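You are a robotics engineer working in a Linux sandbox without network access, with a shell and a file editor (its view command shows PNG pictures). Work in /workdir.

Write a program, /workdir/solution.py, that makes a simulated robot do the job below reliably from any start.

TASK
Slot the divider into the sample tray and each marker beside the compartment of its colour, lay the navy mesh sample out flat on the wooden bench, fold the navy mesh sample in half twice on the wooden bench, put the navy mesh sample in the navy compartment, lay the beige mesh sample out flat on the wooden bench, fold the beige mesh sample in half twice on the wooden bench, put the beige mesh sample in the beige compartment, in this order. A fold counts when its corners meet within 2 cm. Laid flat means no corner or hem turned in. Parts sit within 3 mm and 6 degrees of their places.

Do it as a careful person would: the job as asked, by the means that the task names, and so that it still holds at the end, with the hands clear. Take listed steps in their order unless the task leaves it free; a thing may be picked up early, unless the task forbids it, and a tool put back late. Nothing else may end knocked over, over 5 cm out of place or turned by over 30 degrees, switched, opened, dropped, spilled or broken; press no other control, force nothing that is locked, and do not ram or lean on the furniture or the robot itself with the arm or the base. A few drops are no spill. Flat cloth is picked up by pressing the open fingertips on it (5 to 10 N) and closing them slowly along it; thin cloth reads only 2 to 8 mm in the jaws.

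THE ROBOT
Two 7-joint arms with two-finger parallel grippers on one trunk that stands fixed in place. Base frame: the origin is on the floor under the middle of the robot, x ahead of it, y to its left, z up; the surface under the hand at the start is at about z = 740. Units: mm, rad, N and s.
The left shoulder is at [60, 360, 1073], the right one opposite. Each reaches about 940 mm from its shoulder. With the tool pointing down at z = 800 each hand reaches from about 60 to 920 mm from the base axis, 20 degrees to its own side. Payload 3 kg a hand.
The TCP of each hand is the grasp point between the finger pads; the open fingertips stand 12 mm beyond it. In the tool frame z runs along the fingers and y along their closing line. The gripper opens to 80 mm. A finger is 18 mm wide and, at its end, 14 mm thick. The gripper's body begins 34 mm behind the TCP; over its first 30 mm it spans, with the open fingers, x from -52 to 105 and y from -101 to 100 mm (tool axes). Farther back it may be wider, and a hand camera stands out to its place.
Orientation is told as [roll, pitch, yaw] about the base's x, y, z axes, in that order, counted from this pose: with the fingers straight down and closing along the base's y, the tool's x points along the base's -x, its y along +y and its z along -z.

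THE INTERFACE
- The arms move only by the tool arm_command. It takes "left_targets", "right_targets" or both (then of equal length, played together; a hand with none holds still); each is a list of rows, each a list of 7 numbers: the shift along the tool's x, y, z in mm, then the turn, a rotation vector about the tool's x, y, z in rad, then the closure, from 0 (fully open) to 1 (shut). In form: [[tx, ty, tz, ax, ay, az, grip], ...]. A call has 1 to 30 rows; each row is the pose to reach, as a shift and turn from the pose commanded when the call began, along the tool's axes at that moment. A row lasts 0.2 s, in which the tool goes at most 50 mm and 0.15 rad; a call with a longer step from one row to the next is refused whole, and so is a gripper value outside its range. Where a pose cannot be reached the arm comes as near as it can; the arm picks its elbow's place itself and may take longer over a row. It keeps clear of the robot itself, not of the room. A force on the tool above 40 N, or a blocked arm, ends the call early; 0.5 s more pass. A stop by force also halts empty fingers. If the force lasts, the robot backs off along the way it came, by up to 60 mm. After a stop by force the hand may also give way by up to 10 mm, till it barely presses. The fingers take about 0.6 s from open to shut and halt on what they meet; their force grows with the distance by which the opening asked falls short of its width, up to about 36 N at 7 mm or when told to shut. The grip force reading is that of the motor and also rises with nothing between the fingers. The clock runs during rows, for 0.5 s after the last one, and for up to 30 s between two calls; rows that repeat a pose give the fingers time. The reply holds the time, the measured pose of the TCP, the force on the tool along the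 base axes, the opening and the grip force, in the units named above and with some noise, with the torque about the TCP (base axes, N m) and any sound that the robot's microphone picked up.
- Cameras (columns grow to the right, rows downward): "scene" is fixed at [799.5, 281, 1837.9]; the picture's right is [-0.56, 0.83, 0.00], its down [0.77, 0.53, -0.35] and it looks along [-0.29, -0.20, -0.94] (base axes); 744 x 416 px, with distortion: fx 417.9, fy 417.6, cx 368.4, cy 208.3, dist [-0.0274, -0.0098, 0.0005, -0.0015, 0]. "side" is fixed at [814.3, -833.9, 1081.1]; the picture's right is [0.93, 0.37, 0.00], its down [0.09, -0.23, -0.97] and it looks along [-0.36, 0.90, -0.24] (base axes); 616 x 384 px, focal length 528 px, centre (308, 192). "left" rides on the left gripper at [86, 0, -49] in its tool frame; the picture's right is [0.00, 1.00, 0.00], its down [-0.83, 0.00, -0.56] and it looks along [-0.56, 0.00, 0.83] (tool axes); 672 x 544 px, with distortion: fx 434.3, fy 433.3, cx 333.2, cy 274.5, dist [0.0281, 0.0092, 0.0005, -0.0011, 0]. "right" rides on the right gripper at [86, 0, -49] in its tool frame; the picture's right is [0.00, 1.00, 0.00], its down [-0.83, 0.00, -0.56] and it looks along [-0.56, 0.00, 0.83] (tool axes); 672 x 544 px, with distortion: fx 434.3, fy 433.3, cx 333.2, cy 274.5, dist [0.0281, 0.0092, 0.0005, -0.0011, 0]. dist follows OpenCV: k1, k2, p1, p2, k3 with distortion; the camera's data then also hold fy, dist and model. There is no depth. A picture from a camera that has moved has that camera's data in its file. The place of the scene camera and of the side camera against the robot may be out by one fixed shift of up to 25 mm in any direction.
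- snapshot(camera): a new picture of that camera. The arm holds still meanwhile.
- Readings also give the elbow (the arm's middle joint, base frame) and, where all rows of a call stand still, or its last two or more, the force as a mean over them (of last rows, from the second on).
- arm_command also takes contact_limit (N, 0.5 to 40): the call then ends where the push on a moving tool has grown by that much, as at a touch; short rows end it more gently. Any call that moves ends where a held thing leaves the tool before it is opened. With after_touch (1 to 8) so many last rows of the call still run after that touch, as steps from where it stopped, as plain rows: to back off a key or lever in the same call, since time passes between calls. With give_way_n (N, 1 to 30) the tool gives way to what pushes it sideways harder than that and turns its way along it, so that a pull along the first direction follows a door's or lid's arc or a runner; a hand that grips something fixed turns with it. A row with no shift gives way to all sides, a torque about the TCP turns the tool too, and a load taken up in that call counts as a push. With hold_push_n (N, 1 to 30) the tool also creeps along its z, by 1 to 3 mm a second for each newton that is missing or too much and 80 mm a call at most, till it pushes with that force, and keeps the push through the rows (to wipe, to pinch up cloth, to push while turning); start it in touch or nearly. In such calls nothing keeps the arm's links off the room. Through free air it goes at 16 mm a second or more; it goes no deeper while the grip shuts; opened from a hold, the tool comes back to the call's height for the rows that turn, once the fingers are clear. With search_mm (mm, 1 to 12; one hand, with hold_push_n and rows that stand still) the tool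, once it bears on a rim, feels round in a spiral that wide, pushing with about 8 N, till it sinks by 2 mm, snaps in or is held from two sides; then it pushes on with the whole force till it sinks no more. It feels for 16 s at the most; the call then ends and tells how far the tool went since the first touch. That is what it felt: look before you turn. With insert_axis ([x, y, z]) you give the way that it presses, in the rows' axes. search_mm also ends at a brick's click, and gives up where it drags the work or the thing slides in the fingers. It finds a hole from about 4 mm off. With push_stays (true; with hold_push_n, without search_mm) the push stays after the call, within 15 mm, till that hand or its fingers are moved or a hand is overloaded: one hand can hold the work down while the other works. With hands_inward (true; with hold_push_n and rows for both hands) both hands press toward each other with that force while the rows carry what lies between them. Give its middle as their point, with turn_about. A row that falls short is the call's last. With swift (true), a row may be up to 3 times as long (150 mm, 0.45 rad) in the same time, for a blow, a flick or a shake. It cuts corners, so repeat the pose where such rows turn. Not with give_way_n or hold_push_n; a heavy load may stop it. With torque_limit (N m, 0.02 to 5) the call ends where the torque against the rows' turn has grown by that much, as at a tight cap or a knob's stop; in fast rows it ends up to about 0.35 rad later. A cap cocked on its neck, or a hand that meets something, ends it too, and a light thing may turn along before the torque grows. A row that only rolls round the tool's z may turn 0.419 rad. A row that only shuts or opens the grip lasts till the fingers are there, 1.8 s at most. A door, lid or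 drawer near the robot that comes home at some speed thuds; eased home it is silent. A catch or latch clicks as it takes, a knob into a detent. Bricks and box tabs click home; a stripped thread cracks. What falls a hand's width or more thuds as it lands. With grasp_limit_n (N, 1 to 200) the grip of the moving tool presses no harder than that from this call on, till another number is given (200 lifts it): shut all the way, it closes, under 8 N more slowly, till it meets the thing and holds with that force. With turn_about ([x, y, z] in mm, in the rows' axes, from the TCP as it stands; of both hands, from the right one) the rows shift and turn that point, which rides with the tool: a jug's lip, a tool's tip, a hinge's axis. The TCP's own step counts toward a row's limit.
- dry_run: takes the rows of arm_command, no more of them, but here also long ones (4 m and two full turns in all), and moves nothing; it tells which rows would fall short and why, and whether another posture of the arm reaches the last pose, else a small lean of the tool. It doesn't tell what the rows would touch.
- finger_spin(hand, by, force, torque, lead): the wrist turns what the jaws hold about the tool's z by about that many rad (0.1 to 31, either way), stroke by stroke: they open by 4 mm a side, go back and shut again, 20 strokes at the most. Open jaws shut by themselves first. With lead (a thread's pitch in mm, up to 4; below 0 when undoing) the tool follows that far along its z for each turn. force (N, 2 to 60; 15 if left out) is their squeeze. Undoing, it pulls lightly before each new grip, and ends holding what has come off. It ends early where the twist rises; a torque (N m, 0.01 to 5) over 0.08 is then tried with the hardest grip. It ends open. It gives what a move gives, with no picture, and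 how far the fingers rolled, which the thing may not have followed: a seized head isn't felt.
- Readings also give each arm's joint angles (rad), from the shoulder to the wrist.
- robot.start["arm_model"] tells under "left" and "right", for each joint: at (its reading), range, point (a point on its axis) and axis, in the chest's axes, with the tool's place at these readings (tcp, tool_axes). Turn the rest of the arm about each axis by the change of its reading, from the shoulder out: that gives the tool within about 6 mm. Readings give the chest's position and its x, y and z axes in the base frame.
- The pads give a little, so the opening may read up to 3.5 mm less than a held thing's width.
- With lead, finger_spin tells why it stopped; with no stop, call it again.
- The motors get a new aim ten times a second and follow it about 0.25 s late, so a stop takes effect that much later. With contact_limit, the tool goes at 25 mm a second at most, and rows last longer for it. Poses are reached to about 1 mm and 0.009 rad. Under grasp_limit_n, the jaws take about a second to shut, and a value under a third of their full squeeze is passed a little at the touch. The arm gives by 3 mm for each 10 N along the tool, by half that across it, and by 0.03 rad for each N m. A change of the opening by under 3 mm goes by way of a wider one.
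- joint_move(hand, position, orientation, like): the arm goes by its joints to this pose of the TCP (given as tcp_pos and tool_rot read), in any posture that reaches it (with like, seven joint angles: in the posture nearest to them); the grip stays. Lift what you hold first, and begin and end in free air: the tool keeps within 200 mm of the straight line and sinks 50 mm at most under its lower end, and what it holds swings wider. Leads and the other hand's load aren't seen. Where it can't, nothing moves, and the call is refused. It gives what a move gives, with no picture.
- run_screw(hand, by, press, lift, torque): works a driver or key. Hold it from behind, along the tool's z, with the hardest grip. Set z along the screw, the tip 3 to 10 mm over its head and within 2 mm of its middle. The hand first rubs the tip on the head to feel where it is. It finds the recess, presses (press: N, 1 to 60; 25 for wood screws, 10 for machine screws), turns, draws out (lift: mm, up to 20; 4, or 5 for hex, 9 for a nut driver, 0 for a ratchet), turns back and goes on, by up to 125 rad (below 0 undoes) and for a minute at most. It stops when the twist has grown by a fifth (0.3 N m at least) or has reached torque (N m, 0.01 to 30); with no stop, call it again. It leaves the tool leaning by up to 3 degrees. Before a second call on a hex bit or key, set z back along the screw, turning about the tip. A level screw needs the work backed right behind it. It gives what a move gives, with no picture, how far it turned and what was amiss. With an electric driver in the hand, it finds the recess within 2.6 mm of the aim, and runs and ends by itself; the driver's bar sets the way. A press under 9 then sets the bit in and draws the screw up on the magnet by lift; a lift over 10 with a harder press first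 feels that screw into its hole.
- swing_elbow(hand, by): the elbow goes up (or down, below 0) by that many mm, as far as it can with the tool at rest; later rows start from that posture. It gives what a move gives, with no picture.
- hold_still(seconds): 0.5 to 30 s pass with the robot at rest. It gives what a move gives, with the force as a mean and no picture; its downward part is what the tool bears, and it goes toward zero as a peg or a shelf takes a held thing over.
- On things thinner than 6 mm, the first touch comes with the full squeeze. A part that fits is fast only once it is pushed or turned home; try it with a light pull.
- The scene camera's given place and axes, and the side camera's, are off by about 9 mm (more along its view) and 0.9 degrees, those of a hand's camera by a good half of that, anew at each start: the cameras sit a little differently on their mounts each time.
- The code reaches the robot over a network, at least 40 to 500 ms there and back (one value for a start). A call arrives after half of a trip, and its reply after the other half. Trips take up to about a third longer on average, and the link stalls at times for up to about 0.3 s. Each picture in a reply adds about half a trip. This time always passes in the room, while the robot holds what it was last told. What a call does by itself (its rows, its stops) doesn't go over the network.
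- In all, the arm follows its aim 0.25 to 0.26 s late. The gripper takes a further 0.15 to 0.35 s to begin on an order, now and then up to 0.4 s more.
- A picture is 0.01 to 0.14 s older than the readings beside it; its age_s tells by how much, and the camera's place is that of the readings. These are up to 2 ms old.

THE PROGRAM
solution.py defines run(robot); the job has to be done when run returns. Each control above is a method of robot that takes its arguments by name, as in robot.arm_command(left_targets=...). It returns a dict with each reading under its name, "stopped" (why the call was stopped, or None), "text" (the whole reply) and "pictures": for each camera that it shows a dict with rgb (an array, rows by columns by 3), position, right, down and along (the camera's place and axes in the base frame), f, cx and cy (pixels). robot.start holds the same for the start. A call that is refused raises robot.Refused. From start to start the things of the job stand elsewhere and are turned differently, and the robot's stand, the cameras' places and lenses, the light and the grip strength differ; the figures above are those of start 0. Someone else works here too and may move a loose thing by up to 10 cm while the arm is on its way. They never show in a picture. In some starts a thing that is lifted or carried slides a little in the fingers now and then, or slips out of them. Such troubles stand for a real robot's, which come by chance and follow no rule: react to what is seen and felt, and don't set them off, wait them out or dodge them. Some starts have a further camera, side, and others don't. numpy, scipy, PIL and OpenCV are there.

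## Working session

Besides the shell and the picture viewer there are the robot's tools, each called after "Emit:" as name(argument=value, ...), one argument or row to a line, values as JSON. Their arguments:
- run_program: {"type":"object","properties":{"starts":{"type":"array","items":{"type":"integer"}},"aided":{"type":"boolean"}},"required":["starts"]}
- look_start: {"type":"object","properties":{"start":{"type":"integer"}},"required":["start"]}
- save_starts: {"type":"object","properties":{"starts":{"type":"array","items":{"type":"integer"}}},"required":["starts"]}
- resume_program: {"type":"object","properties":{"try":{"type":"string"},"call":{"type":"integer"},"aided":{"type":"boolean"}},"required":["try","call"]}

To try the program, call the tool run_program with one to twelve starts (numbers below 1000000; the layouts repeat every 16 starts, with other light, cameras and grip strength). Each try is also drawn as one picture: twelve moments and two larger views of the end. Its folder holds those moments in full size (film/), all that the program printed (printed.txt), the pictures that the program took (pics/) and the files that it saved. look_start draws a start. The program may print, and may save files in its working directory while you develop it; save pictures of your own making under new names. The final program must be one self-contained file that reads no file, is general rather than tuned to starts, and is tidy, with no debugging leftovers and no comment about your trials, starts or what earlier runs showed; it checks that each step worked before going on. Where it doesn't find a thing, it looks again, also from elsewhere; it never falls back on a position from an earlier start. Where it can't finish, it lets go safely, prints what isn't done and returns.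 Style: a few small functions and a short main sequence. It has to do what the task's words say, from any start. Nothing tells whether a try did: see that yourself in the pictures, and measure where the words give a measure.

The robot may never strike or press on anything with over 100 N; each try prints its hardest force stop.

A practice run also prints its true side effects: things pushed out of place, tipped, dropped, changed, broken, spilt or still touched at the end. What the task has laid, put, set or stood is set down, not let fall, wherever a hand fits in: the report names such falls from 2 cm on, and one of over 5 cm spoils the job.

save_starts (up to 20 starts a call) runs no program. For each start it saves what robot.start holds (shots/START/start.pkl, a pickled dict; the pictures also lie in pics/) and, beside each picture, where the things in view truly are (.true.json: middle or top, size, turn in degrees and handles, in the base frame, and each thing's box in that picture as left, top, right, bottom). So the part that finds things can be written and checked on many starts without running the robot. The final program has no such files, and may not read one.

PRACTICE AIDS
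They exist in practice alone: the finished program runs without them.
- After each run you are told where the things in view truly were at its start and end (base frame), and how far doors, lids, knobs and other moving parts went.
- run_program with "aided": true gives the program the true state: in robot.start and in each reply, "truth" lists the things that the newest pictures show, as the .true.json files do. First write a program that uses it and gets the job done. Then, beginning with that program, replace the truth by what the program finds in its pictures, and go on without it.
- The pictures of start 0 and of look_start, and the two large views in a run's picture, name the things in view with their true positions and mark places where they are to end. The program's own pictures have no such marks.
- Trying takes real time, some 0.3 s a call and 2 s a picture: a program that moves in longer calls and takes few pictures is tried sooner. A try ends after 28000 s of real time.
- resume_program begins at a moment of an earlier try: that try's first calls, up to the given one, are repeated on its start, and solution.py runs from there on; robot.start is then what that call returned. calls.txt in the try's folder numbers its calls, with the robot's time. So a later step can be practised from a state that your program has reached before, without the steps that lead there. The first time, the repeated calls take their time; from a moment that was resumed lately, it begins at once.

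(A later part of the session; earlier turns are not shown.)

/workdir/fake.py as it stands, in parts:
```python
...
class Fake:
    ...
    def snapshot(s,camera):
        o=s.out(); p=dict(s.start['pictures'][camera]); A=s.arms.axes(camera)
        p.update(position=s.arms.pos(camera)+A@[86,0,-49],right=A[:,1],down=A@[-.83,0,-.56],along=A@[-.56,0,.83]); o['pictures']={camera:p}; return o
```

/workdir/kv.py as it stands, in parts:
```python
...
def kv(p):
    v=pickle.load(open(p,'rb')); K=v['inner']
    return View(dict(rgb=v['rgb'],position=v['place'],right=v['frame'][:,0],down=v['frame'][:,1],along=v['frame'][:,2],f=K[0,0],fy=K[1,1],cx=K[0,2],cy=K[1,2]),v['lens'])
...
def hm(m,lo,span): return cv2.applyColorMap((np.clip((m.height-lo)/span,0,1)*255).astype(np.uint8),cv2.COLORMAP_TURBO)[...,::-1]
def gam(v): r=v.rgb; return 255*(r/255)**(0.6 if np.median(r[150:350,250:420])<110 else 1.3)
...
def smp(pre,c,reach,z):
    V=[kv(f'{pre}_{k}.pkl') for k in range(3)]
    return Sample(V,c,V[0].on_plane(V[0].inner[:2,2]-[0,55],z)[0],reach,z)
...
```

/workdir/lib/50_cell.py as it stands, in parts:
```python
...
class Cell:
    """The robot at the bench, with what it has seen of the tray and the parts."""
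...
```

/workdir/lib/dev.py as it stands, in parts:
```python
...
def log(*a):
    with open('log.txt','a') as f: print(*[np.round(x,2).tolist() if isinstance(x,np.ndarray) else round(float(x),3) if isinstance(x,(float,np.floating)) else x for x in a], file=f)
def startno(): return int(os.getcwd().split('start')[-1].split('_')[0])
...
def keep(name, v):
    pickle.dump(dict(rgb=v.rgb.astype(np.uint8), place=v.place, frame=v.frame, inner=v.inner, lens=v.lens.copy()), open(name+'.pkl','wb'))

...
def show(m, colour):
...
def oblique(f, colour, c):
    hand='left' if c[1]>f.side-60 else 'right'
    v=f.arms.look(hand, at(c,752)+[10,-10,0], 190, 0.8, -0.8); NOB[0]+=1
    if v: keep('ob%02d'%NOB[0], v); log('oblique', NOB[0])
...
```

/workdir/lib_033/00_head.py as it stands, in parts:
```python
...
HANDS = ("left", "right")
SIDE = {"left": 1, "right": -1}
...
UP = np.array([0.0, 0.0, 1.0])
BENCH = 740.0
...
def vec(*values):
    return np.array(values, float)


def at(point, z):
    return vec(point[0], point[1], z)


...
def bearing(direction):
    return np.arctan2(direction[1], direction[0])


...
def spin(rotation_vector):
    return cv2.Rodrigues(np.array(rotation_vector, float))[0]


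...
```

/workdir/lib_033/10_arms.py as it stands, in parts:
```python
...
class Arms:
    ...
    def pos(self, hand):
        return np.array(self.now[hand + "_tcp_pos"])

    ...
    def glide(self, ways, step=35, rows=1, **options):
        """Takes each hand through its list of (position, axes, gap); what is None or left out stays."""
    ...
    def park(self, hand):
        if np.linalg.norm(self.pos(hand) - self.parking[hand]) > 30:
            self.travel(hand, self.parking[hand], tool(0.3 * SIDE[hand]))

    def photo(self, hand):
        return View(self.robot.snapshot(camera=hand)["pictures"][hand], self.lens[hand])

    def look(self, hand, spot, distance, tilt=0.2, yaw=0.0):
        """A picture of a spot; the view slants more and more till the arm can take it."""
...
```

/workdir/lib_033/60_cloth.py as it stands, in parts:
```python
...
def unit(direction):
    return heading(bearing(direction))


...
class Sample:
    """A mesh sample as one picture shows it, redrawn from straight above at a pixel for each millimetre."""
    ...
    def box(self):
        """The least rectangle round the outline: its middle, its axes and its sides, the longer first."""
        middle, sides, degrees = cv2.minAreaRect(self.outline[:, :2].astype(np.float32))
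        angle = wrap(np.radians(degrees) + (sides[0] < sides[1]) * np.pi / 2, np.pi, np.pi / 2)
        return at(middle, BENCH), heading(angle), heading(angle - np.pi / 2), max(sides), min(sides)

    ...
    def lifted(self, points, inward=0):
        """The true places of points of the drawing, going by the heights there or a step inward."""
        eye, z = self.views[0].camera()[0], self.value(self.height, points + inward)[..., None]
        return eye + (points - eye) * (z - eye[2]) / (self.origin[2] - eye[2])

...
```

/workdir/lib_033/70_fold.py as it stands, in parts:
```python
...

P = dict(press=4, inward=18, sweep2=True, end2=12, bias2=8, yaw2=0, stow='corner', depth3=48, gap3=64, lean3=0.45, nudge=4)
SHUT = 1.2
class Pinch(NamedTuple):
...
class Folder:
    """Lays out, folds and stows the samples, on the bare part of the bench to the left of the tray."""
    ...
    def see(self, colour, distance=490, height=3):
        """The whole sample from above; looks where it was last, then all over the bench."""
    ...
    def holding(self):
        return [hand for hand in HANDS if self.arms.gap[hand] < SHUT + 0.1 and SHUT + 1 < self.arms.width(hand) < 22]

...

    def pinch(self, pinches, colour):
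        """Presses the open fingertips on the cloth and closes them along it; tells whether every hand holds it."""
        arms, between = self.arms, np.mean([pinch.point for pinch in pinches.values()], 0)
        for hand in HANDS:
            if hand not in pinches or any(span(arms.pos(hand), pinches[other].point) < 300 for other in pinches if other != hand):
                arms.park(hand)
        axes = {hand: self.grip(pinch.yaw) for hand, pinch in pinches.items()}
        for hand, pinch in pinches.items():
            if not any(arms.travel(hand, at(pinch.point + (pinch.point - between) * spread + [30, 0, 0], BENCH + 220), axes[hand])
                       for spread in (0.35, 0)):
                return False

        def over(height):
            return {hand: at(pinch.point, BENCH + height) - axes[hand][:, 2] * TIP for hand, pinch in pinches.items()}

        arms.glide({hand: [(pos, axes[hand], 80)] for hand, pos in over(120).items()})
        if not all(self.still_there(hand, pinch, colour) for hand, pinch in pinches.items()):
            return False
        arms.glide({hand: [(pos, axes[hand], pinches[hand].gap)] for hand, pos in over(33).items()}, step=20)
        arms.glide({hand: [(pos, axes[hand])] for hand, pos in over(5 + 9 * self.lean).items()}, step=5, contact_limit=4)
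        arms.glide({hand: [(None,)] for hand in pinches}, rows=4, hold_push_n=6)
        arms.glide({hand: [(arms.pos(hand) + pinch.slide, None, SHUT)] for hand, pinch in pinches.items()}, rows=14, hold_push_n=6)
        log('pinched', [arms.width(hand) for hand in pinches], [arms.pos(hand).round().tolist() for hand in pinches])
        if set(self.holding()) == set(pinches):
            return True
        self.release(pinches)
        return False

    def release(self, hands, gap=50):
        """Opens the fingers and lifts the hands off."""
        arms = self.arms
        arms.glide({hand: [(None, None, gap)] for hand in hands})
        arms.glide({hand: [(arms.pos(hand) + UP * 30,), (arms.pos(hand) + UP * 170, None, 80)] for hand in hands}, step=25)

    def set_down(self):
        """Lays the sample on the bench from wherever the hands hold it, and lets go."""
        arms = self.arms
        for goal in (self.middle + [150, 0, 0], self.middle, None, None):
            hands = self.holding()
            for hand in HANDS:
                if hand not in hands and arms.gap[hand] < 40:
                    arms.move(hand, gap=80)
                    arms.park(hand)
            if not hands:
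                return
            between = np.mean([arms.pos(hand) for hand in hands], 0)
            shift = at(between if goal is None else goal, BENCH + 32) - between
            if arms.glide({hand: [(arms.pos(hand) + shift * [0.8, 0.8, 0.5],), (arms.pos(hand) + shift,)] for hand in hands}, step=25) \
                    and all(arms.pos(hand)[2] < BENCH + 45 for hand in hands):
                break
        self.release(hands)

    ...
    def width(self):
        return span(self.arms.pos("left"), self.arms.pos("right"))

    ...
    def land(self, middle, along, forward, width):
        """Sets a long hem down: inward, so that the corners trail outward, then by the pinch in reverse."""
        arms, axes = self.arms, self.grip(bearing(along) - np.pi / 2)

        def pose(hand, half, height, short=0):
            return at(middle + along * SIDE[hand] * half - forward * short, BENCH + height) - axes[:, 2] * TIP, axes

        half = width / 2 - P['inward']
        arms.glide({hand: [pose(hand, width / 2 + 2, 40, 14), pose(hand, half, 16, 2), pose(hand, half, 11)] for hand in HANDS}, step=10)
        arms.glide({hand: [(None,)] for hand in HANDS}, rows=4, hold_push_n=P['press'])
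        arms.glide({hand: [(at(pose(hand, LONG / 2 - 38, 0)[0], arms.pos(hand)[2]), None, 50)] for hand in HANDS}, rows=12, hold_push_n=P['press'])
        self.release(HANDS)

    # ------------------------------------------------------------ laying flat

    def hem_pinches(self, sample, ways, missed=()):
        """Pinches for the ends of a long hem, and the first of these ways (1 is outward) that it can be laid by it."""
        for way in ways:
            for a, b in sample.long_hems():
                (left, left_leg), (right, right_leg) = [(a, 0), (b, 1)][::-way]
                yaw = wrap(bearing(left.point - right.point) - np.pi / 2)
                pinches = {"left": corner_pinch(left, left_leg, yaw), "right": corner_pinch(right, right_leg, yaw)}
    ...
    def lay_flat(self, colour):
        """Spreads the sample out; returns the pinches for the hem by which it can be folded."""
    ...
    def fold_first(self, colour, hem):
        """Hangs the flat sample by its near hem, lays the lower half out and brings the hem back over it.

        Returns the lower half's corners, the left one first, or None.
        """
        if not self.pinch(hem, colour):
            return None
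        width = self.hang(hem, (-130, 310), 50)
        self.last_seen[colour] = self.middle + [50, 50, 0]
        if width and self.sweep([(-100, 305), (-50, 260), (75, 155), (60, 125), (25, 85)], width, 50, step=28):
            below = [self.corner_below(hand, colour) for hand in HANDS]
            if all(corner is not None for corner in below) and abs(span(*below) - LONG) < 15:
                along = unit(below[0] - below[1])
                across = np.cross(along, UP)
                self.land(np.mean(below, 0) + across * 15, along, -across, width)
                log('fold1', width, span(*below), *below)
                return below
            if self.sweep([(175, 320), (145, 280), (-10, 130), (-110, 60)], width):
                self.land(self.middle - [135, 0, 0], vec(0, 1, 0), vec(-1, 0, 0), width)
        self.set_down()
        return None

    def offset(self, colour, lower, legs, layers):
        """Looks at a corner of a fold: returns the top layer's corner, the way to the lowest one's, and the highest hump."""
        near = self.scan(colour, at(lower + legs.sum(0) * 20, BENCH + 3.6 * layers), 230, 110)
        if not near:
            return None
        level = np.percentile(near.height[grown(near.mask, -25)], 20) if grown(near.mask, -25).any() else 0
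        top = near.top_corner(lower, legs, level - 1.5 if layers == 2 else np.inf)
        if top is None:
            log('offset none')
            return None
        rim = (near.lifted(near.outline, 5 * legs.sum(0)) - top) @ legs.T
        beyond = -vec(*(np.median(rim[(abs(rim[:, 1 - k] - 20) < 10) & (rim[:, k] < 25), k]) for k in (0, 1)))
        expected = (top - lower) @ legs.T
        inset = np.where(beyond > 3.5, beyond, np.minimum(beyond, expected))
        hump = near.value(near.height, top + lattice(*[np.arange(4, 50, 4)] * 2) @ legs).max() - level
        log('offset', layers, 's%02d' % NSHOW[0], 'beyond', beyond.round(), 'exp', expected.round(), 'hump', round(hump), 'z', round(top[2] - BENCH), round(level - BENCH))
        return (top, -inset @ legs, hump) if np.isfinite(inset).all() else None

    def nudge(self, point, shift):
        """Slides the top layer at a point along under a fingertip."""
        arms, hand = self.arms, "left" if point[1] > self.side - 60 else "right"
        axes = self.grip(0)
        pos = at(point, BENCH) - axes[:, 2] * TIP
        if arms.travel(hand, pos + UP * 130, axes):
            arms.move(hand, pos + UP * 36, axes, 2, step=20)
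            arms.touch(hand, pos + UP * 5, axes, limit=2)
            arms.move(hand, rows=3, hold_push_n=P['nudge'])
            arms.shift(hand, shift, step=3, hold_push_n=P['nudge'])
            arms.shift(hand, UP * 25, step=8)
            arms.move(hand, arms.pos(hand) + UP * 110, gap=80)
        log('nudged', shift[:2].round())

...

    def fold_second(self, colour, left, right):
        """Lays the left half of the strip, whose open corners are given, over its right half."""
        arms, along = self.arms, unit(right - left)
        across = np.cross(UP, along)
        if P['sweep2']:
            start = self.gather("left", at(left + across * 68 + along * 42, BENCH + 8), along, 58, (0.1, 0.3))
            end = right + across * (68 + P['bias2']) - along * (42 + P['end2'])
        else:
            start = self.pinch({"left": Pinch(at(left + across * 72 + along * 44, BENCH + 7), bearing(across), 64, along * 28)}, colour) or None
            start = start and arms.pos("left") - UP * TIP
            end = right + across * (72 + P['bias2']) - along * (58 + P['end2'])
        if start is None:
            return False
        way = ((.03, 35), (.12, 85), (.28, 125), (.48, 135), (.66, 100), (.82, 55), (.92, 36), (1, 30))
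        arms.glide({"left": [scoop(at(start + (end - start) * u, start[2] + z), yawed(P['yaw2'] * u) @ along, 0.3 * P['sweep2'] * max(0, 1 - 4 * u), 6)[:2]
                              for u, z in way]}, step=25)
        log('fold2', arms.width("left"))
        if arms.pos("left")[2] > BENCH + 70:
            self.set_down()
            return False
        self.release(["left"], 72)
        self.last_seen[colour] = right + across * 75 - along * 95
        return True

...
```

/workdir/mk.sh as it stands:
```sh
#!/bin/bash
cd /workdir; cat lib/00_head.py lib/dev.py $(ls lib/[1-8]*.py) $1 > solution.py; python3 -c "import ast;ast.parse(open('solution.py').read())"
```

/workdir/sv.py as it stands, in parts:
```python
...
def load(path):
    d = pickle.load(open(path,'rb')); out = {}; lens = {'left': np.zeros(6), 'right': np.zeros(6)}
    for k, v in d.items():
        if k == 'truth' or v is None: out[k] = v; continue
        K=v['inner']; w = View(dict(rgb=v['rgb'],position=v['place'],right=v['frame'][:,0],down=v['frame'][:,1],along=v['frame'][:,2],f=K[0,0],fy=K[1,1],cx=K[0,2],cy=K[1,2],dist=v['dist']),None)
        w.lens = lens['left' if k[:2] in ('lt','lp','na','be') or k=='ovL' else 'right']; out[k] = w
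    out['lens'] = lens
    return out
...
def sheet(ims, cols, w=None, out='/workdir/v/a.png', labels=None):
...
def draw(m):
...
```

Emit:
resume_program(
  try="020_start5",
  call=64,
)

```text
start 5: the program ran to its end; ended at 183 s after 35 calls; force stops 0; side effects: none; picture: runs/037_start5/film.png
truly, at the start (base frame, mm): tray divider middle [758.0, -1.0, 767.0], turned -94.0 degrees; navy marker middle [673.0, -82.0, 770.0], turned -8.0 degrees; beige marker middle [709.0, 122.0, 770.0], turned -82.0 degrees; navy mesh sample middle [406.0, 356.0, 756.0]; wooden bench top [673.0, -210.0, 740.0], turned -90.0 degrees; navy compartment top [453.0, -319.0, 746.0], turned -90.0 degrees; beige mesh sample middle [724.0, 351.0, 756.0]; beige compartment top [653.0, -319.0, 746.0], turned -90.0 degrees; sample tray middle [553.0, -350.0, 755.0], turned -90.0 degrees; divider rest middle [728.0, 1.0, 749.0], turned -94.0 degrees
truly, at the end (base frame, mm): tray divider middle [758.0, -1.0, 767.0], turned -94.0 degrees; navy marker middle [665.0, -81.0, 769.0], turned -6.0 degrees; beige marker middle [709.0, 122.0, 770.0], turned -82.0 degrees; navy mesh sample middle [495.0, 91.0, 753.0]; wooden bench top [673.0, -210.0, 740.0], turned -90.0 degrees; navy compartment top [453.0, -319.0, 746.0], turned -90.0 degrees; beige mesh sample middle [724.0, 351.0, 756.0]; beige compartment top [653.0, -319.0, 746.0], turned -90.0 degrees; divider rest middle [728.0, 1.0, 749.0], turned -94.0 degrees
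```

```bash
cd /workdir && grep -v "#" runs/037_start5/log.txt; tail -3 runs/037_start5/calls.txt; cat > t11.py <<'EOF'
exec(open('kv.py').read())
m=smp('runs/037_start5/s01','navy',150,754)
sheet([cv2.resize(draw(m),None,fx=1.4,fy=1.4),cv2.resize(hm(m,740,45),None,fx=1.4,fy=1.4),gam(kv('runs/037_start5/ob01.pkl'))[:420,100:570]],3)
EOF
python3 t11.py
```

```text
tray_in 0.6 0.87
tray [552.58, -351.12, 740.0] 0.161 [0.86, 0.86, 0.87, 0.88]
left lens [-0.69, -0.2, 0.36, 3.03, -0.45, -12.17] 0.85
zone 263.142 49.46 0.146
see s01 navy 28035 True [491.0, 98.0] 185 169 92.3 [120, 80, 80] 
(array([491.31121826,  98.05110168, 740.        ]), array([-0.04049922,  0.99917957,  0.        ]), array([0.99917957, 0.04049922, 0.        ]), 184.88623046875, 169.30117797851562)
oblique 1
97 181.6 s arm_command
98 182.8 s hold_still
99 182.9 s snapshot
```

View /workdir/v/a.png

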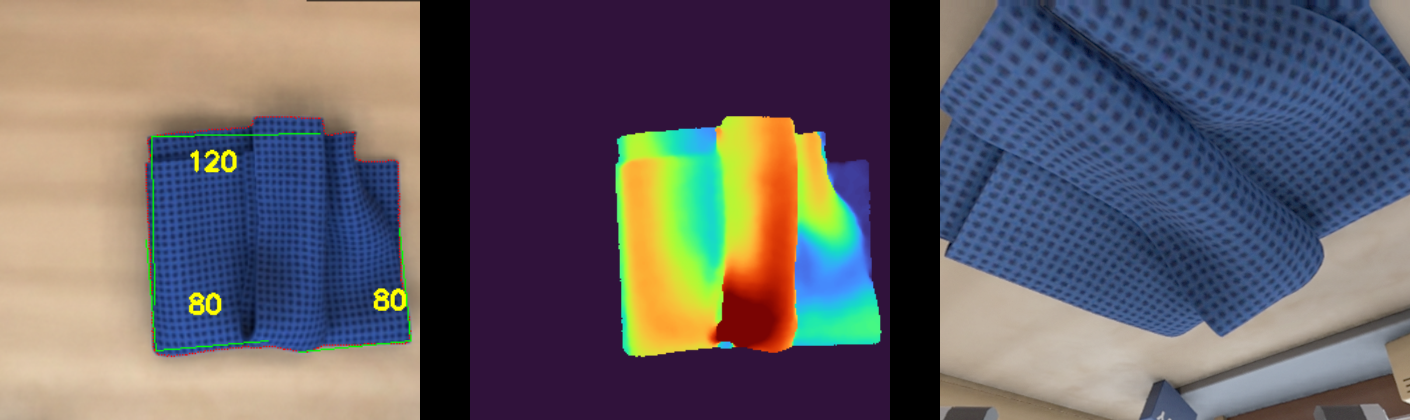

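```bash
cd /workdir && cp -r lib lib_037 && python3 - <<'EOF'
p='lib/70_fold.py'; s=open(p).read()
s=s.replace("P = dict(press=4, inward=18, sweep2=True, end2=12, bias2=8, yaw2=0, stow='corner', depth3=48, gap3=64, lean3=0.45, nudge=4)",
"P = dict(press=3, inward=12, end2=63, bias2=-3, press2=8, rev2=0)")
a=s.index("        half = width / 2 - P['inward']"); b=s.index("    # ------------------------------------------------------------ laying flat")
s=s[:a]+'''        half = width / 2
        arms.glide({hand: [pose(hand, half + 2, 40, 14), pose(hand, half - P['inward'], 18, 2), pose(hand, half + 1, 11)]
                    for hand in HANDS}, step=6)
        self.unpinch({hand: along * SIDE[hand] * 20 for hand in HANDS}, 50, P['press'])

'''+s[b:]
s=s.replace('''    def set_down(self):''','''    def unpinch(self, slides, gap, force):
        """The pinch in reverse: presses the fingertips on the cloth and opens them along it, which draws the pleat out."""
        arms = self.arms
        arms.glide({hand: [(None,)] for hand in slides}, rows=4, hold_push_n=force)
        arms.glide({hand: [(arms.pos(hand) + slide, None, gap)] for hand, slide in slides.items()}, rows=12, hold_push_n=force)
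        self.release(slides, gap)

    def set_down(self):''')
s=s.replace('''    def pinch(self, pinches, colour):''','''    def pinch(self, pinches, colour, force=6):''')
s=s.replace("rows=4, hold_push_n=6)","rows=4, hold_push_n=force)").replace("rows=14, hold_push_n=6)","rows=14, hold_push_n=force)")
s=s.replace("+ across * 15, along, -across, width)","+ across * 12, along, -across, width)")
a=s.index("    def nudge(self"); 
s=s[:a]+'''    def fold_second(self, colour, left, right):
        """Lays the left half of the strip, whose open corners are given, over its right half."""
        arms, along = self.arms, unit(right - left)
        across = np.cross(UP, along)
        pinch = Pinch(at(left + across * 72 + along * 44, BENCH + 7), bearing(across), 64, along * 27)
        if not self.pinch({"left": pinch}, colour, P['press2']):
            return False
        start, axes = arms.pos("left"), arms.axes("left")
        end = start + (right + across * (72 + P['bias2']) - along * P['end2'] - pinch.point - pinch.slide) * [1, 1, 0]
        way = ((.03, 35), (.12, 85), (.28, 125), (.48, 135), (.66, 100), (.82, 55), (.92, 36), (1, 30))
        arms.glide({"left": [(start + (end - start) * u + UP * z, axes) for u, z in way]}, step=25)
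        log('fold2', arms.width("left"))
        if arms.pos("left")[2] > BENCH + 70:
            self.set_down()
            return False
        self.release(["left"], 72)
        self.last_seen[colour] = right + across * 75 - along * 95
        return True
'''
s=s.replace('''        rim = (near.lifted(near.outline''','''        top = top - 3.5 * legs.sum(0)
        rim = (near.lifted(near.outline''').replace("np.where(beyond > 3.5,","np.where(beyond > 2.5,")
open(p,'w').write(s)
EOF
cat > exp/boot.py <<'EOF'
def boot(robot, state=True):
    robot.start = {**pickle.load(open('/workdir/shots/%d/start.pkl' % startno(), 'rb')), **robot.start}
    c = Cell(robot)
    if not state: return c
    c.tray, lens, front = pickle.load(open('/workdir/state5.pkl', 'rb'))
    for h in HANDS: c.arms.lens[h][:] = lens[h]
    Folder.find_front = lambda s, b: front
    return c, Folder(c)
EOF
cat > exp/g1.py <<'EOF'
@guarded
def run(robot):
    global LIMIT; LIMIT = 1500
    c, f = boot(robot); c.arms.glide({h: [(c.arms.pos(h) + UP * 40, None, 80)] for h in HANDS}); f.last_seen['navy'] = f.middle; colour = 'navy'
    below = f.fold_first(colour, f.lay_flat(colour))
    along = unit(below[0] - below[1]); across = np.cross(along, UP)
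    ends = [f.offset(colour, p, np.array([across, -sg * along]), 2) for p, sg in zip(below, (1, -1))]
    left, right = [e[0] + e[1] for e in ends]; log('STRIP', time.time() - robot.t0)
    f.fold_second(colour, left, right); f.see(colour, 300, 14); f.offset(colour, right, np.array([across, along]), 4)
    pickle.dump((right, np.array([across, along])), open('/workdir/stack5.pkl', 'wb'))
    oblique(f, colour, right); log('STACK', time.time() - robot.t0)
EOF
cat exp/boot.py exp/g1.py > /tmp/x.py; ./mk.sh /tmp/x.py
```

```text
(no output)
```

Emit:
resume_program(
  try="009_start5",
  call=34,
)

```text
start 5: the program ran to its end; ended at 202 s after 81 calls; force stops 0; side effects: none; picture: runs/038_start5/film.png
truly, at the start (base frame, mm): tray divider middle [758.0, -1.0, 767.0], turned -94.0 degrees; navy marker middle [673.0, -82.0, 770.0], turned -8.0 degrees; beige marker middle [709.0, 122.0, 770.0], turned -82.0 degrees; navy mesh sample middle [406.0, 356.0, 756.0]; wooden bench top [673.0, -210.0, 740.0], turned -90.0 degrees; navy compartment top [453.0, -319.0, 746.0], turned -90.0 degrees; beige mesh sample middle [724.0, 351.0, 756.0]; beige compartment top [653.0, -319.0, 746.0], turned -90.0 degrees; sample tray middle [553.0, -350.0, 755.0], turned -90.0 degrees; divider rest middle [728.0, 1.0, 749.0], turned -94.0 degrees
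truly, at the end (base frame, mm): tray divider middle [758.0, -1.0, 767.0], turned -94.0 degrees; navy marker middle [665.0, -81.0, 769.0], turned -6.0 degrees; beige marker middle [709.0, 122.0, 770.0], turned -82.0 degrees; navy mesh sample middle [510.0, -13.0, 753.0]; wooden bench top [673.0, -210.0, 740.0], turned -90.0 degrees; navy compartment top [453.0, -319.0, 746.0], turned -90.0 degrees; beige mesh sample middle [724.0, 351.0, 756.0]; beige compartment top [653.0, -319.0, 746.0], turned -90.0 degrees; divider rest middle [728.0, 1.0, 749.0], turned -94.0 degrees; sample tray middle [553.0, -350.0, 755.0], turned -90.0 degrees
```

```bash
cd /workdir; grep -v "#" runs/038_start5/log.txt; tail -1 runs/038_start5/calls.txt; ls runs/038_start5/s*.jpg; cat > t11.py <<'EOF'
exec(open('kv.py').read()); import sys
r=sys.argv[1]; ims=[]
for a in sys.argv[2:]:
    if a[0]=='s':
        n,reach=a.split(':'); m=smp(f'{r}/{n}','navy',int(reach),750); ims+=[cv2.resize(draw(m),(330,330)),cv2.resize(hm(m,740,45),(330,330))]
    else: ims.append(cv2.resize(gam(kv(f'{r}/{a}.pkl'))[:420,126:546],(330,330)))
sheet(ims,4)
EOF
python3 t11.py runs/038_start5 s02:110 s03:110 s04:150 s05:110 ob01
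```

```text
zone 263.142 49.46 0.146
see s01 navy 110820 True [433.0, 16.0] 378 301 90.0 [120, 120, 120, 120] FLAT
still left 0.975
still right 2.45
pinched [4.5, 3.9] [[300.0, 143.0, 757.0], [301.0, -105.0, 757.0]]
taut True 248.103 255.906
below left [[-11.0, 0.0]]
below right [[7.0, -24.0]]
fold1 249.906 377.053 [430.09, 275.89, 743.0] [446.59, -100.81, 743.0]
offset 2 s02 beyond [-0.0, 2.0] exp [-9.0, 8.0] hump 3 z 7 7
offset 2 s03 beyond [1.0, 1.0] exp [-2.0, -4.0] hump 2 z 8 6
STRIP 182.23
pinched [11.4] [[508.0, 203.0, 760.0]]
fold2 8.9
see s04 navy 24432 True [513.0, -15.0] 164 158 90.4 [84, 120, 120] 
offset 4 s05 beyond [3.0, 33.0] exp [-6.0, 34.0] hump 15 z 33 20
oblique 1
STACK 303.619
115 201.6 s snapshot
runs/038_start5/s01.jpg
runs/038_start5/s02.jpg
runs/038_start5/s03.jpg
runs/038_start5/s04.jpg
runs/038_start5/s05.jpg
```

View /workdir/v/a.png

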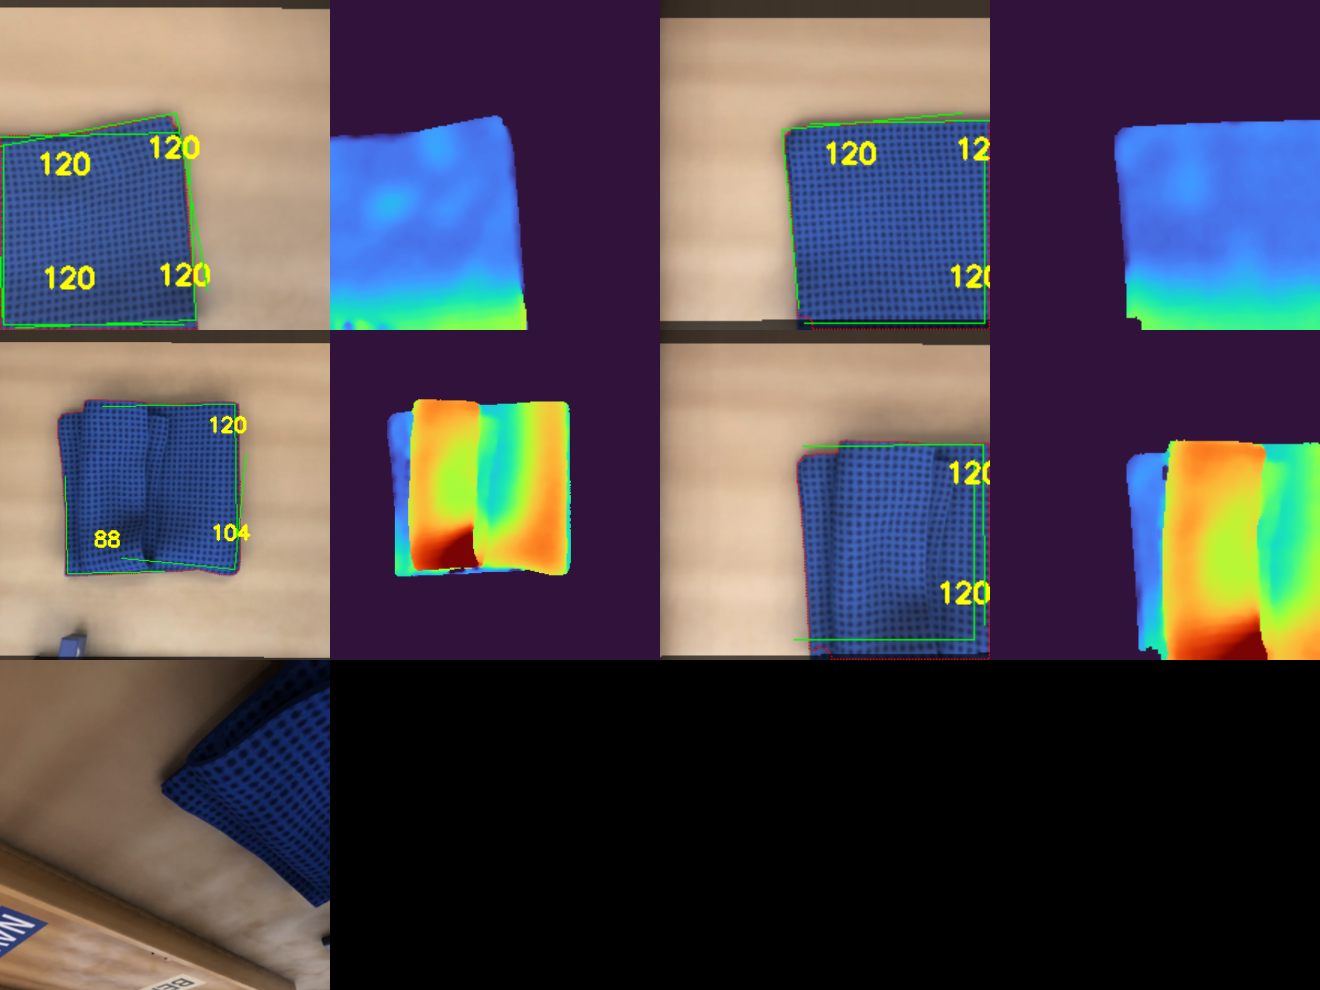

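```bash
cd /workdir && for d in runs/033_start*; do echo "${d#runs/033_}: $(awk '/^P /{p=$2} /^pinched|^gathered/{g=$2} /^fold2/{f=$2; n=1} /^offset 4|^offset none/{if(n){printf "[%s got %s %s | %s] ", p, g, f, $0; n=0}} /FAIL2/{printf "[%s FAIL2] ", p}' $d/log.txt | sed 's/offset 4//g; s/\.0//g')"; done; grep -n -A22 "def fold2p" exp/lay.py
```

```text
start0: 
start10: [True FAIL2] [True got 2.4 2.4 |  s17 beyond [14, 36] exp [15, 39] hump 9 z 12 11] 
start12: 
start14: [True got 3.5 2.5 |  s16 beyond [8, 43] exp [7, 44] hump 10 z 13 11] 
start15: [False got [11.7] 10.9 |  s10 beyond [17, 12] exp [16, 4] hump 2 z 15 15] [True got 7 2.3 |  s26 beyond [19, 38] exp [19, 40] hump 15 z 10 9] 
start2: [True got 3.9 2.6 |  s20 beyond [18, 46] exp [21, 47] hump 16 z 14 10] [True got 3.9 2.6 |  s35 beyond [20, 37] exp [20, 36] hump 11 z 12 10] 
start3: 
start4: [True FAIL2] 
start5: [True got 7.5 2.6 |  s12 beyond [4, 16] exp [3, 16] hump 3 z 5 6] 
start6: [False got [4.4] 4.9 |  s14 beyond [37, 10] exp [37, 16] hump 31 z 14 12] 
start7: 
start9: 
189:def fold2p(b, mode='par', off=65, w=64, push=6, name='navy', bias=0, prof=MID2, h='left', th=0):
190-    c = rect(b,name)
191-    e = unit(c['fl']-c['fr']); n = A(e[1],-e[0],0); yaw = np.arctan2(n[1],n[0])
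192-    R = rpy(0,0,yaw+(0 if mode=='par' else -np.pi/2))
193-    hem = w/2+12 if mode=='par' else 14
194-    m = (c['fr']+c['nr'])/2+e*hem+n*bias
195-    b.go(**{h:(m+A(0,0,180),R)}, turn=0.145, step=48)
196-    close_on(b, {h: (m, R, w)}, push=push, z=746, shift={h: e*(w/2-4)*(mode=='par')}); b.snap(h)
197-    p = b.cmd[h][0]; q = (c['fl']+c['nl'])/2-e*off+n*bias; q[2] = p[2]
198-    b.go(**{h:[(p+(q-p)*u+A(0,0,z), lean(R,n,-np.radians(th)*u)) for u,z in prof]}, step=25); b.snap('side'); b.snap(h)
199-    b.go(**{h:(None,None,0.1)})
200-    p = b.cmd[h][0]
201-    b.go(**{h:[(p+A(0,0,40),),(p+A(0,0,120),R)]}, step=20)
202-    m = sum(c.values())/4
203-    topview(b,'left',m[0]+10,m[1]+90,280,pitch=0.4); show(b,name)
204-def fold1n(b, x0, name='navy', w=50, side=38, hem=15):
205-    c = rect(b,name)
206-    e = unit(c['nl']-c['nr']); n = A(e[1],-e[0],0); yaw = np.arctan2(n[1],n[0])
207-    H = ('left','right'); S = {'left':1,'right':-1}; C = {'left':c['nl'],'right':c['nr']}
208-    R = rpy(0,0,yaw)
209-    b.go(**{h:(C[h]+A(40,0,180),R) for h in H}, turn=0.145, step=48)
210-    close_on(b, {h: (C[h]-S[h]*e*side+n*hem, R, w) for h in H}, shift={h: -S[h]*e*(w/2-6) for h in H})
211-    D = np.linalg.norm(b.cmd['left'][0]-b.cmd['right'][0])+6; ym = (C['left'][1]+C['right'][1])/2
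```

```bash
cd /workdir && grep -n -B12 -A3 "^STRIP" runs/038_start5/log.txt | cut -c1-100 | tail -8; sed -n 86,96p runs/038_start5/calls.txt; cat > exp/g2.py <<'EOF'
def ends():
    below = [vec(430.09, 275.89, 743.0), vec(446.59, -100.81, 743.0)]
    along = unit(below[0] - below[1]); return below[0] + [-5, 0, 0], below[1], along, np.cross(along, UP)
def side(f): f.arms.robot.snapshot(camera='side')
@guarded
def run(robot):
    c, f = boot(robot); a = c.arms; colour = 'navy'; left, right, along, across = ends()
    pinch = Pinch(at(left + across * 60 - along * 44, BENCH + 7), bearing(across), 64, -along * 27)
    f.pinch({'left': pinch}, colour, 8); p = a.pos('left'); ax = a.axes('left')
    way = lambda w, step=28: a.glide({'left': [(at(p + along * y, BENCH + z), ax) for y, z in w]}, step=step)
    way([(-10, 60), (-40, 200), (-20, 335), (-20, 335)]); side(f)
    way([(-50, 325), (-100, 280), (-140, 245)]); side(f)
    way([(-235, 160)]); side(f); v = a.photo('left'); keep('b0', v)
    way([(-220, 125), (-185, 85)]); side(f); v = a.photo('left'); keep('b1', v)
    near = Sample([v], colour, at(a.pos('left') + [-60, 100, 0], 746), 130, 746); show(near, colour)
    log([(k.point.round(), k.legs.round(1)) for k in near.corners], a.pos('left'), a.width('left'))
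EOF
cat exp/boot.py exp/g2.py > /tmp/x.py; ./mk.sh /tmp/x.py
```

```text
56-  #46 snap right
57-  #47 arm_c 2s t=150  r [490.1, -41.6, 901.6] f[0.8, 0.4, 0.2] w79.8
58-  #48 snap right
59-offset 2 s03 beyond [1.0, 1.0] exp [-2.0, -4.0] hump 2 z 8 6
60:STRIP 182.23
61-  #49 arm_c 1s t=151  r [490.8, -41.5, 920.7] f[0.4, -0.5, 0.1] w79.8
62-  #50 joint 4s t=154  r [400.2, -689.8, 1120.4] f[0.2, -0.7, 0.0] w79.8
63-  #51 joint 3s t=156  l [534.8, 229.2, 960.2] f[0.1, 0.5, 0.6] w79.9
86 157.7 s arm_command
87 157.8 s snapshot
88 159.6 s arm_command
89 161.8 s arm_command
90 163.3 s arm_command
91 167.3 s arm_command
92 171.9 s arm_command
93 173.6 s arm_command
94 175.8 s arm_command
95 177.1 s joint_move
96 178.3 s hold_still
```

Emit:
resume_program(
  try="038_start5",
  call=84,
)

```text
start 5: the program ran to its end; ended at 176 s after 17 calls; force stops 0; side effects: sample navy is still touched; picture: runs/039_start5/film.png
truly, at the start (base frame, mm): tray divider middle [758.0, -1.0, 767.0], turned -94.0 degrees; navy marker middle [673.0, -82.0, 770.0], turned -8.0 degrees; beige marker middle [709.0, 122.0, 770.0], turned -82.0 degrees; navy mesh sample middle [406.0, 356.0, 756.0]; wooden bench top [673.0, -210.0, 740.0], turned -90.0 degrees; navy compartment top [453.0, -319.0, 746.0], turned -90.0 degrees; beige mesh sample middle [724.0, 351.0, 756.0]; beige compartment top [653.0, -319.0, 746.0], turned -90.0 degrees; sample tray middle [553.0, -350.0, 755.0], turned -90.0 degrees; divider rest middle [728.0, 1.0, 749.0], turned -94.0 degrees
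truly, at the end (base frame, mm): tray divider middle [758.0, -1.0, 767.0], turned -94.0 degrees; navy marker middle [665.0, -81.0, 769.0], turned -6.0 degrees; beige marker middle [709.0, 122.0, 770.0], turned -82.0 degrees; navy mesh sample middle [494.0, 19.0, 767.0]; wooden bench top [673.0, -210.0, 740.0], turned -90.0 degrees; navy compartment top [453.0, -319.0, 746.0], turned -90.0 degrees; beige mesh sample middle [724.0, 351.0, 756.0]; beige compartment top [653.0, -319.0, 746.0], turned -90.0 degrees; divider rest middle [728.0, 1.0, 749.0], turned -94.0 degrees; sample tray middle [553.0, -350.0, 755.0], turned -90.0 degrees
```

```bash
cd /workdir; cat runs/039_start5/log.txt | cut -c1-130 | tail -14; cat > sd.py <<'EOF'
exec(open('kv.py').read()); import sys
r=sys.argv[1]; ims=[]; box=eval(sys.argv[2])
for p in sorted(glob.glob(r+'/pics/*_side.png')):
    if '000_' in p: continue
    im=cv2.imread(p)[...,::-1]; ims.append(cv2.resize(255*(im[box[0]:box[1],box[2]:box[3]]/255.)**0.7,(330,330),interpolation=cv2.INTER_CUBIC))
for a in sys.argv[3:]:
    if a[0]=='s':
        n,reach=a.split(':'); m=smp(f'{r}/{n}','navy',int(reach),750); ims+=[cv2.resize(draw(m),(330,330)),cv2.resize(hm(m,740,45),(330,330))]
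    else: ims.append(cv2.resize(gam(kv(f'{r}/{a}.pkl'))[:544,64:608],(330,330)))
sheet(ims,4)
EOF
python3 sd.py runs/039_start5 "(40,290,200,450)" b0 b1
```

```text
pinched [8.9] [[490.0, 208.0, 759.0]]
  #8 arm_c 14s t=169  l [490.7, 187.7, 1071.9] f[0.1, -0.4, 0.2] w8.7
  #9 snap side
  #10 arm_c 7s t=171  l [496.5, 67.2, 983.9] f[0.0, 0.2, 0.1] w8.7
  #11 snap side
  #12 arm_c 7s t=173  l [500.8, -25.8, 901.2] f[-0.1, 0.0, -0.2] w8.7
  #13 snap side
  #14 snap left
  #15 arm_c 6s t=175  l [498.2, 23.8, 825.2] f[-0.4, -0.8, -0.4] w8.6
  #16 snap side
  #17 snap left
[(array([547., 144., 746.]), array([[-1. , -0.1,  0. ],
       [ 0.1, -1. ,  0. ]])), (array([430., 134., 746.]), array([[ 0., -1.,  0.],
       [ 1.,  0.,  0.]]))] [498.2, 23.8, 825.2] 8.6
```

View /workdir/v/a.png

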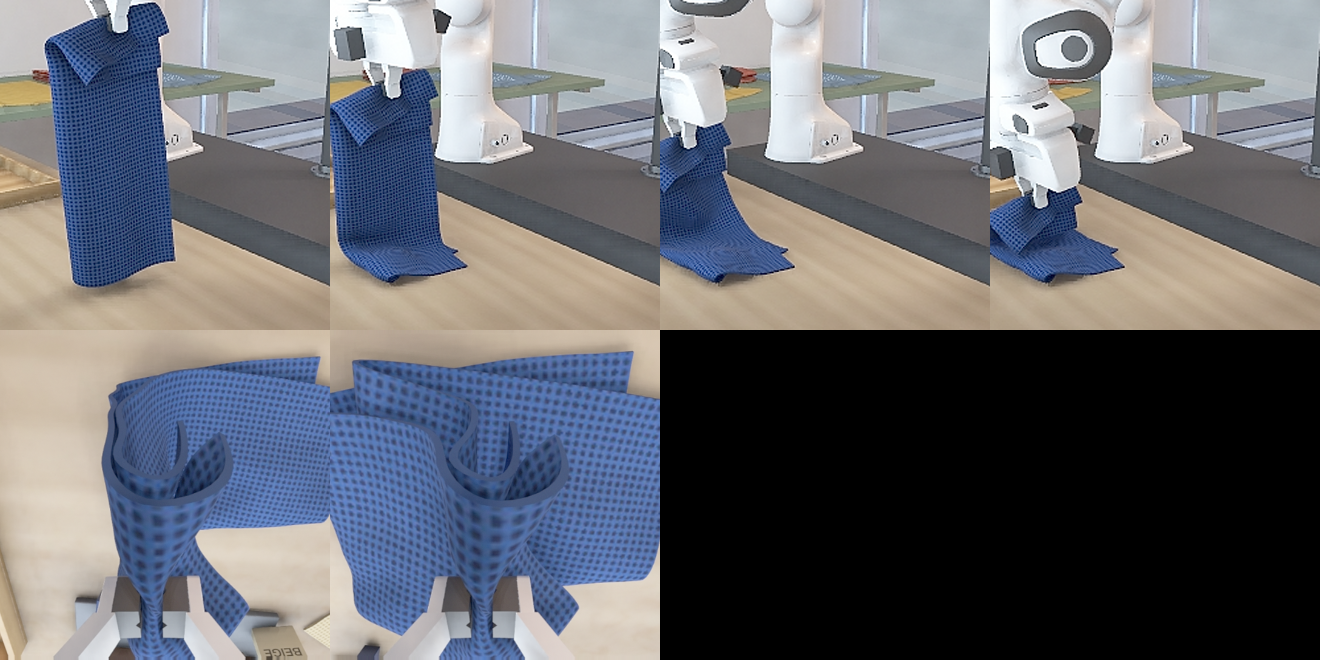

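```bash
cd /workdir && cat > exp/g3.py <<'EOF'
def ends():
    below = [vec(430.09, 275.89, 743.0), vec(446.59, -100.81, 743.0)]
    along = unit(below[1] - below[0]); return below[0] + [-5, 0, 0], below[1], along, np.cross(UP, along)
def side(f): f.arms.robot.snapshot(camera='side')
def fold2(f, colour, left, right, along, across, gap=48, outer=8, force=8, short=2, high=26, mid=70, bias=-3, back=0, roll=0):
    a = f.arms
    pinch = Pinch(at(left + across * mid + along * (outer + gap / 2), BENCH + 7), bearing(across), gap, along * (gap / 2 - 5))
    f.pinch({'left': pinch}, colour, force); start = a.pos('left'); ax = a.axes('left'); keep('p0', a.photo('left'))
    end = at(right + across * (mid + bias) - along * (outer + gap - 5 + short), start[2])
    way = [(.03, 35), (.12, 85), (.28, 130), (.48, 142), (.66, 110), (.82, 65), (.92, high + 8), (1, high)]
    a.glide({'left': [(start + (end - start) * u + UP * z, spin(across * roll * u) @ ax) for u, z in way]}, step=25); keep('p1', a.photo('left')); side(f)
    a.glide({'left': [(a.pos('left') - along * back, None, 78)]}, rows=3); keep('p2', a.photo('left'))
    f.release(['left'], 78); f.last_seen[colour] = right + across * 75 - along * 95
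    f.see(colour, 300, 14); f.offset(colour, right, np.array([across, -along]), 4)
@guarded
def run(robot):
    c, f = boot(robot); fold2(f, 'navy', *ends())
EOF
cat exp/boot.py exp/g3.py > /tmp/x.py; ./mk.sh /tmp/x.py
```

```text
(no output)
```

Emit:
resume_program(
  try="038_start5",
  call=84,
)

```text
start 5: the program ran to its end; ended at 199 s after 31 calls; force stops 0; side effects: none; picture: runs/040_start5/film.png
truly, at the start (base frame, mm): tray divider middle [758.0, -1.0, 767.0], turned -94.0 degrees; navy marker middle [673.0, -82.0, 770.0], turned -8.0 degrees; beige marker middle [709.0, 122.0, 770.0], turned -82.0 degrees; navy mesh sample middle [406.0, 356.0, 756.0]; wooden bench top [673.0, -210.0, 740.0], turned -90.0 degrees; navy compartment top [453.0, -319.0, 746.0], turned -90.0 degrees; beige mesh sample middle [724.0, 351.0, 756.0]; beige compartment top [653.0, -319.0, 746.0], turned -90.0 degrees; sample tray middle [553.0, -350.0, 755.0], turned -90.0 degrees; divider rest middle [728.0, 1.0, 749.0], turned -94.0 degrees
truly, at the end (base frame, mm): tray divider middle [758.0, -1.0, 767.0], turned -94.0 degrees; navy marker middle [665.0, -81.0, 769.0], turned -6.0 degrees; beige marker middle [709.0, 122.0, 770.0], turned -82.0 degrees; navy mesh sample middle [505.0, -16.0, 750.0]; wooden bench top [673.0, -210.0, 740.0], turned -90.0 degrees; beige mesh sample middle [724.0, 351.0, 756.0]; beige compartment top [653.0, -319.0, 746.0], turned -90.0 degrees; divider rest middle [728.0, 1.0, 749.0], turned -94.0 degrees; sample tray middle [553.0, -350.0, 755.0], turned -90.0 degrees
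```

```bash
cd /workdir; cat runs/040_start5/log.txt | cut -c1-130 | grep -v "snap\|joint\|hold_" | tail -22; python3 sd.py runs/040_start5 "(120,320,160,360)" p0 p1 p2 s01:150 s02:110
```

```text
zone 263.142 49.46 0.146
  #2 arm_c 1s t=156  l [497.8, 247.6, 872.6] f[-0.4, -0.3, 0.6] w80.3
  #4 arm_c 2s t=159  l [499.0, 246.3, 784.0] f[-0.6, 0.0, 0.4] w47.8
  #5 arm_c 6s t=161 stopped in row 6 (left hand): the force on the tool changed by as much as was asked; the commanded pose now li
  #6 arm_c 5s t=162  l [497.7, 247.2, 758.9] f[-2.3, -0.6, 9.3] w47.9
  #7 arm_c 17s t=166  l [498.5, 228.9, 759.1] f[-0.8, 3.2, 7.3] w8.5
pinched [8.5] [[498.0, 229.0, 759.0]]
  #9 arm_c 22s t=171  l [509.4, -45.6, 782.0] f[0.8, 0.0, -0.2] w8.5
  #12 arm_c 8s t=174  l [509.2, -45.6, 782.2] f[0.2, 0.1, 0.6] w78.5
  #14 arm_c 3s t=175  l [509.2, -45.6, 782.2] f[0.8, -0.4, 0.9] w78.5
  #15 arm_c 6s t=177  l [509.3, -44.0, 953.1] f[0.6, -0.3, 0.4] w78.5
  #19 arm_c 1s t=182  l [528.4, -10.8, 976.3] f[0.2, -0.6, 1.1] w78.5
  #21 arm_c 2s t=183  l [531.5, 48.2, 977.0] f[-0.1, 0.3, -0.3] w78.5
see s01 navy 30762 True [507.0, -29.0] 213 156 90.0 [120, 120, 120] 
  #25 arm_c 2s t=194  r [502.3, -79.9, 908.3] f[-0.1, 0.6, 0.0] w79.8
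  #28 arm_c 2s t=197  r [489.2, -86.6, 907.3] f[1.0, -0.1, -0.5] w79.8
  #30 arm_c 2s t=198  r [491.3, -40.5, 908.8] f[-0.8, 0.2, 0.1] w79.8
offset 4 s02 beyond [5.0, 2.0] exp [-5.0, -25.0] hump 1 z 7 12
```

View /workdir/v/a.png

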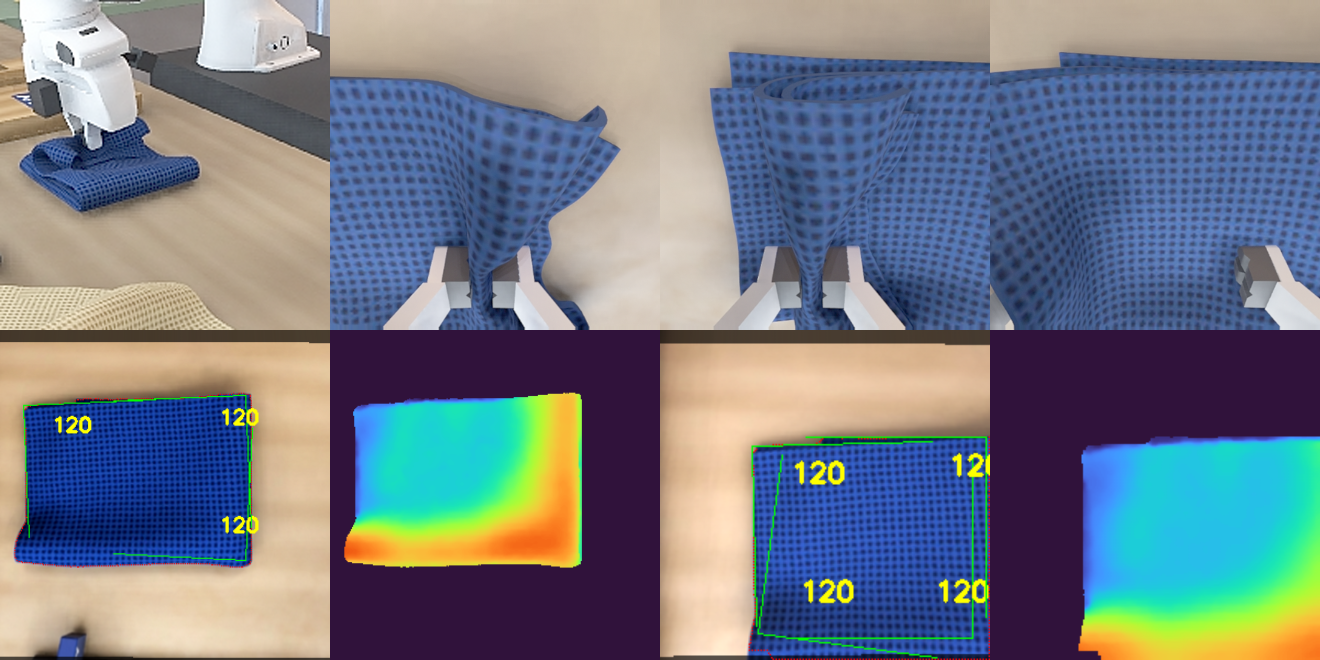

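```bash
cd /workdir; python3 - <<'EOF'
s=open('exp/g3.py').read(); s=s[:s.index('@guarded')]
s+='''def corner_view(f, name, c):
    f.arms.park('left'); v = f.arms.look('right', at(c, 748) + [12, 12, 0], 150, 0.85, 0.8)
    if v: keep(name, v)
def probe(f, colour, corner, legs, gap, outer, mid, force, tag):
    a = f.arms; across, inward = legs
    pinch = Pinch(at(corner + across * mid + inward * (outer + gap / 2), BENCH + 14), bearing(across), gap, inward * (gap / 2 - 9))
    ok = f.pinch({'right': pinch}, colour, force); keep(tag + '0', a.photo('right'))
    return ok
'''
open('exp/g3lib.py','w').write(s)
EOF
cat > exp/g4.py <<'EOF'
@guarded
def run(robot):
    c, f = boot(robot); a = c.arms; left, right, along, across = ends(); fold2(f, 'navy', left, right, along, across, short=27)
    corner_view(f, 'c0', right); log('STACK')
    if probe(f, 'navy', right, (across, -along), 70, 10, 60, 9, 'q'):
        p = a.pos('right'); a.glide({'right': [(p + [0, 10, 40],), (p + [0, 50, 140],), (p + [0, 60, 170],)]}, step=20); keep('q1', a.photo('right')); side(f)
        a.glide({'right': [(p + [0, 100, 130],), (p + [0, 40, 60],), (p + [0, -8, 30],), (p + [0, 4, 14],), (p + [0, 0, 6],)]}, step=15); keep('q2', a.photo('right'))
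        f.unpinch({'right': along * 26}, 70, 4); f.see('navy', 300, 14); corner_view(f, 'c1', right)
EOF
cat exp/boot.py exp/g3lib.py exp/g4.py > /tmp/x.py; sed -i 's/self.arms.width(hand) < 22/self.arms.width(hand) < 34/' lib/70_fold.py; ./mk.sh /tmp/x.py
```

```text
(no output)
```

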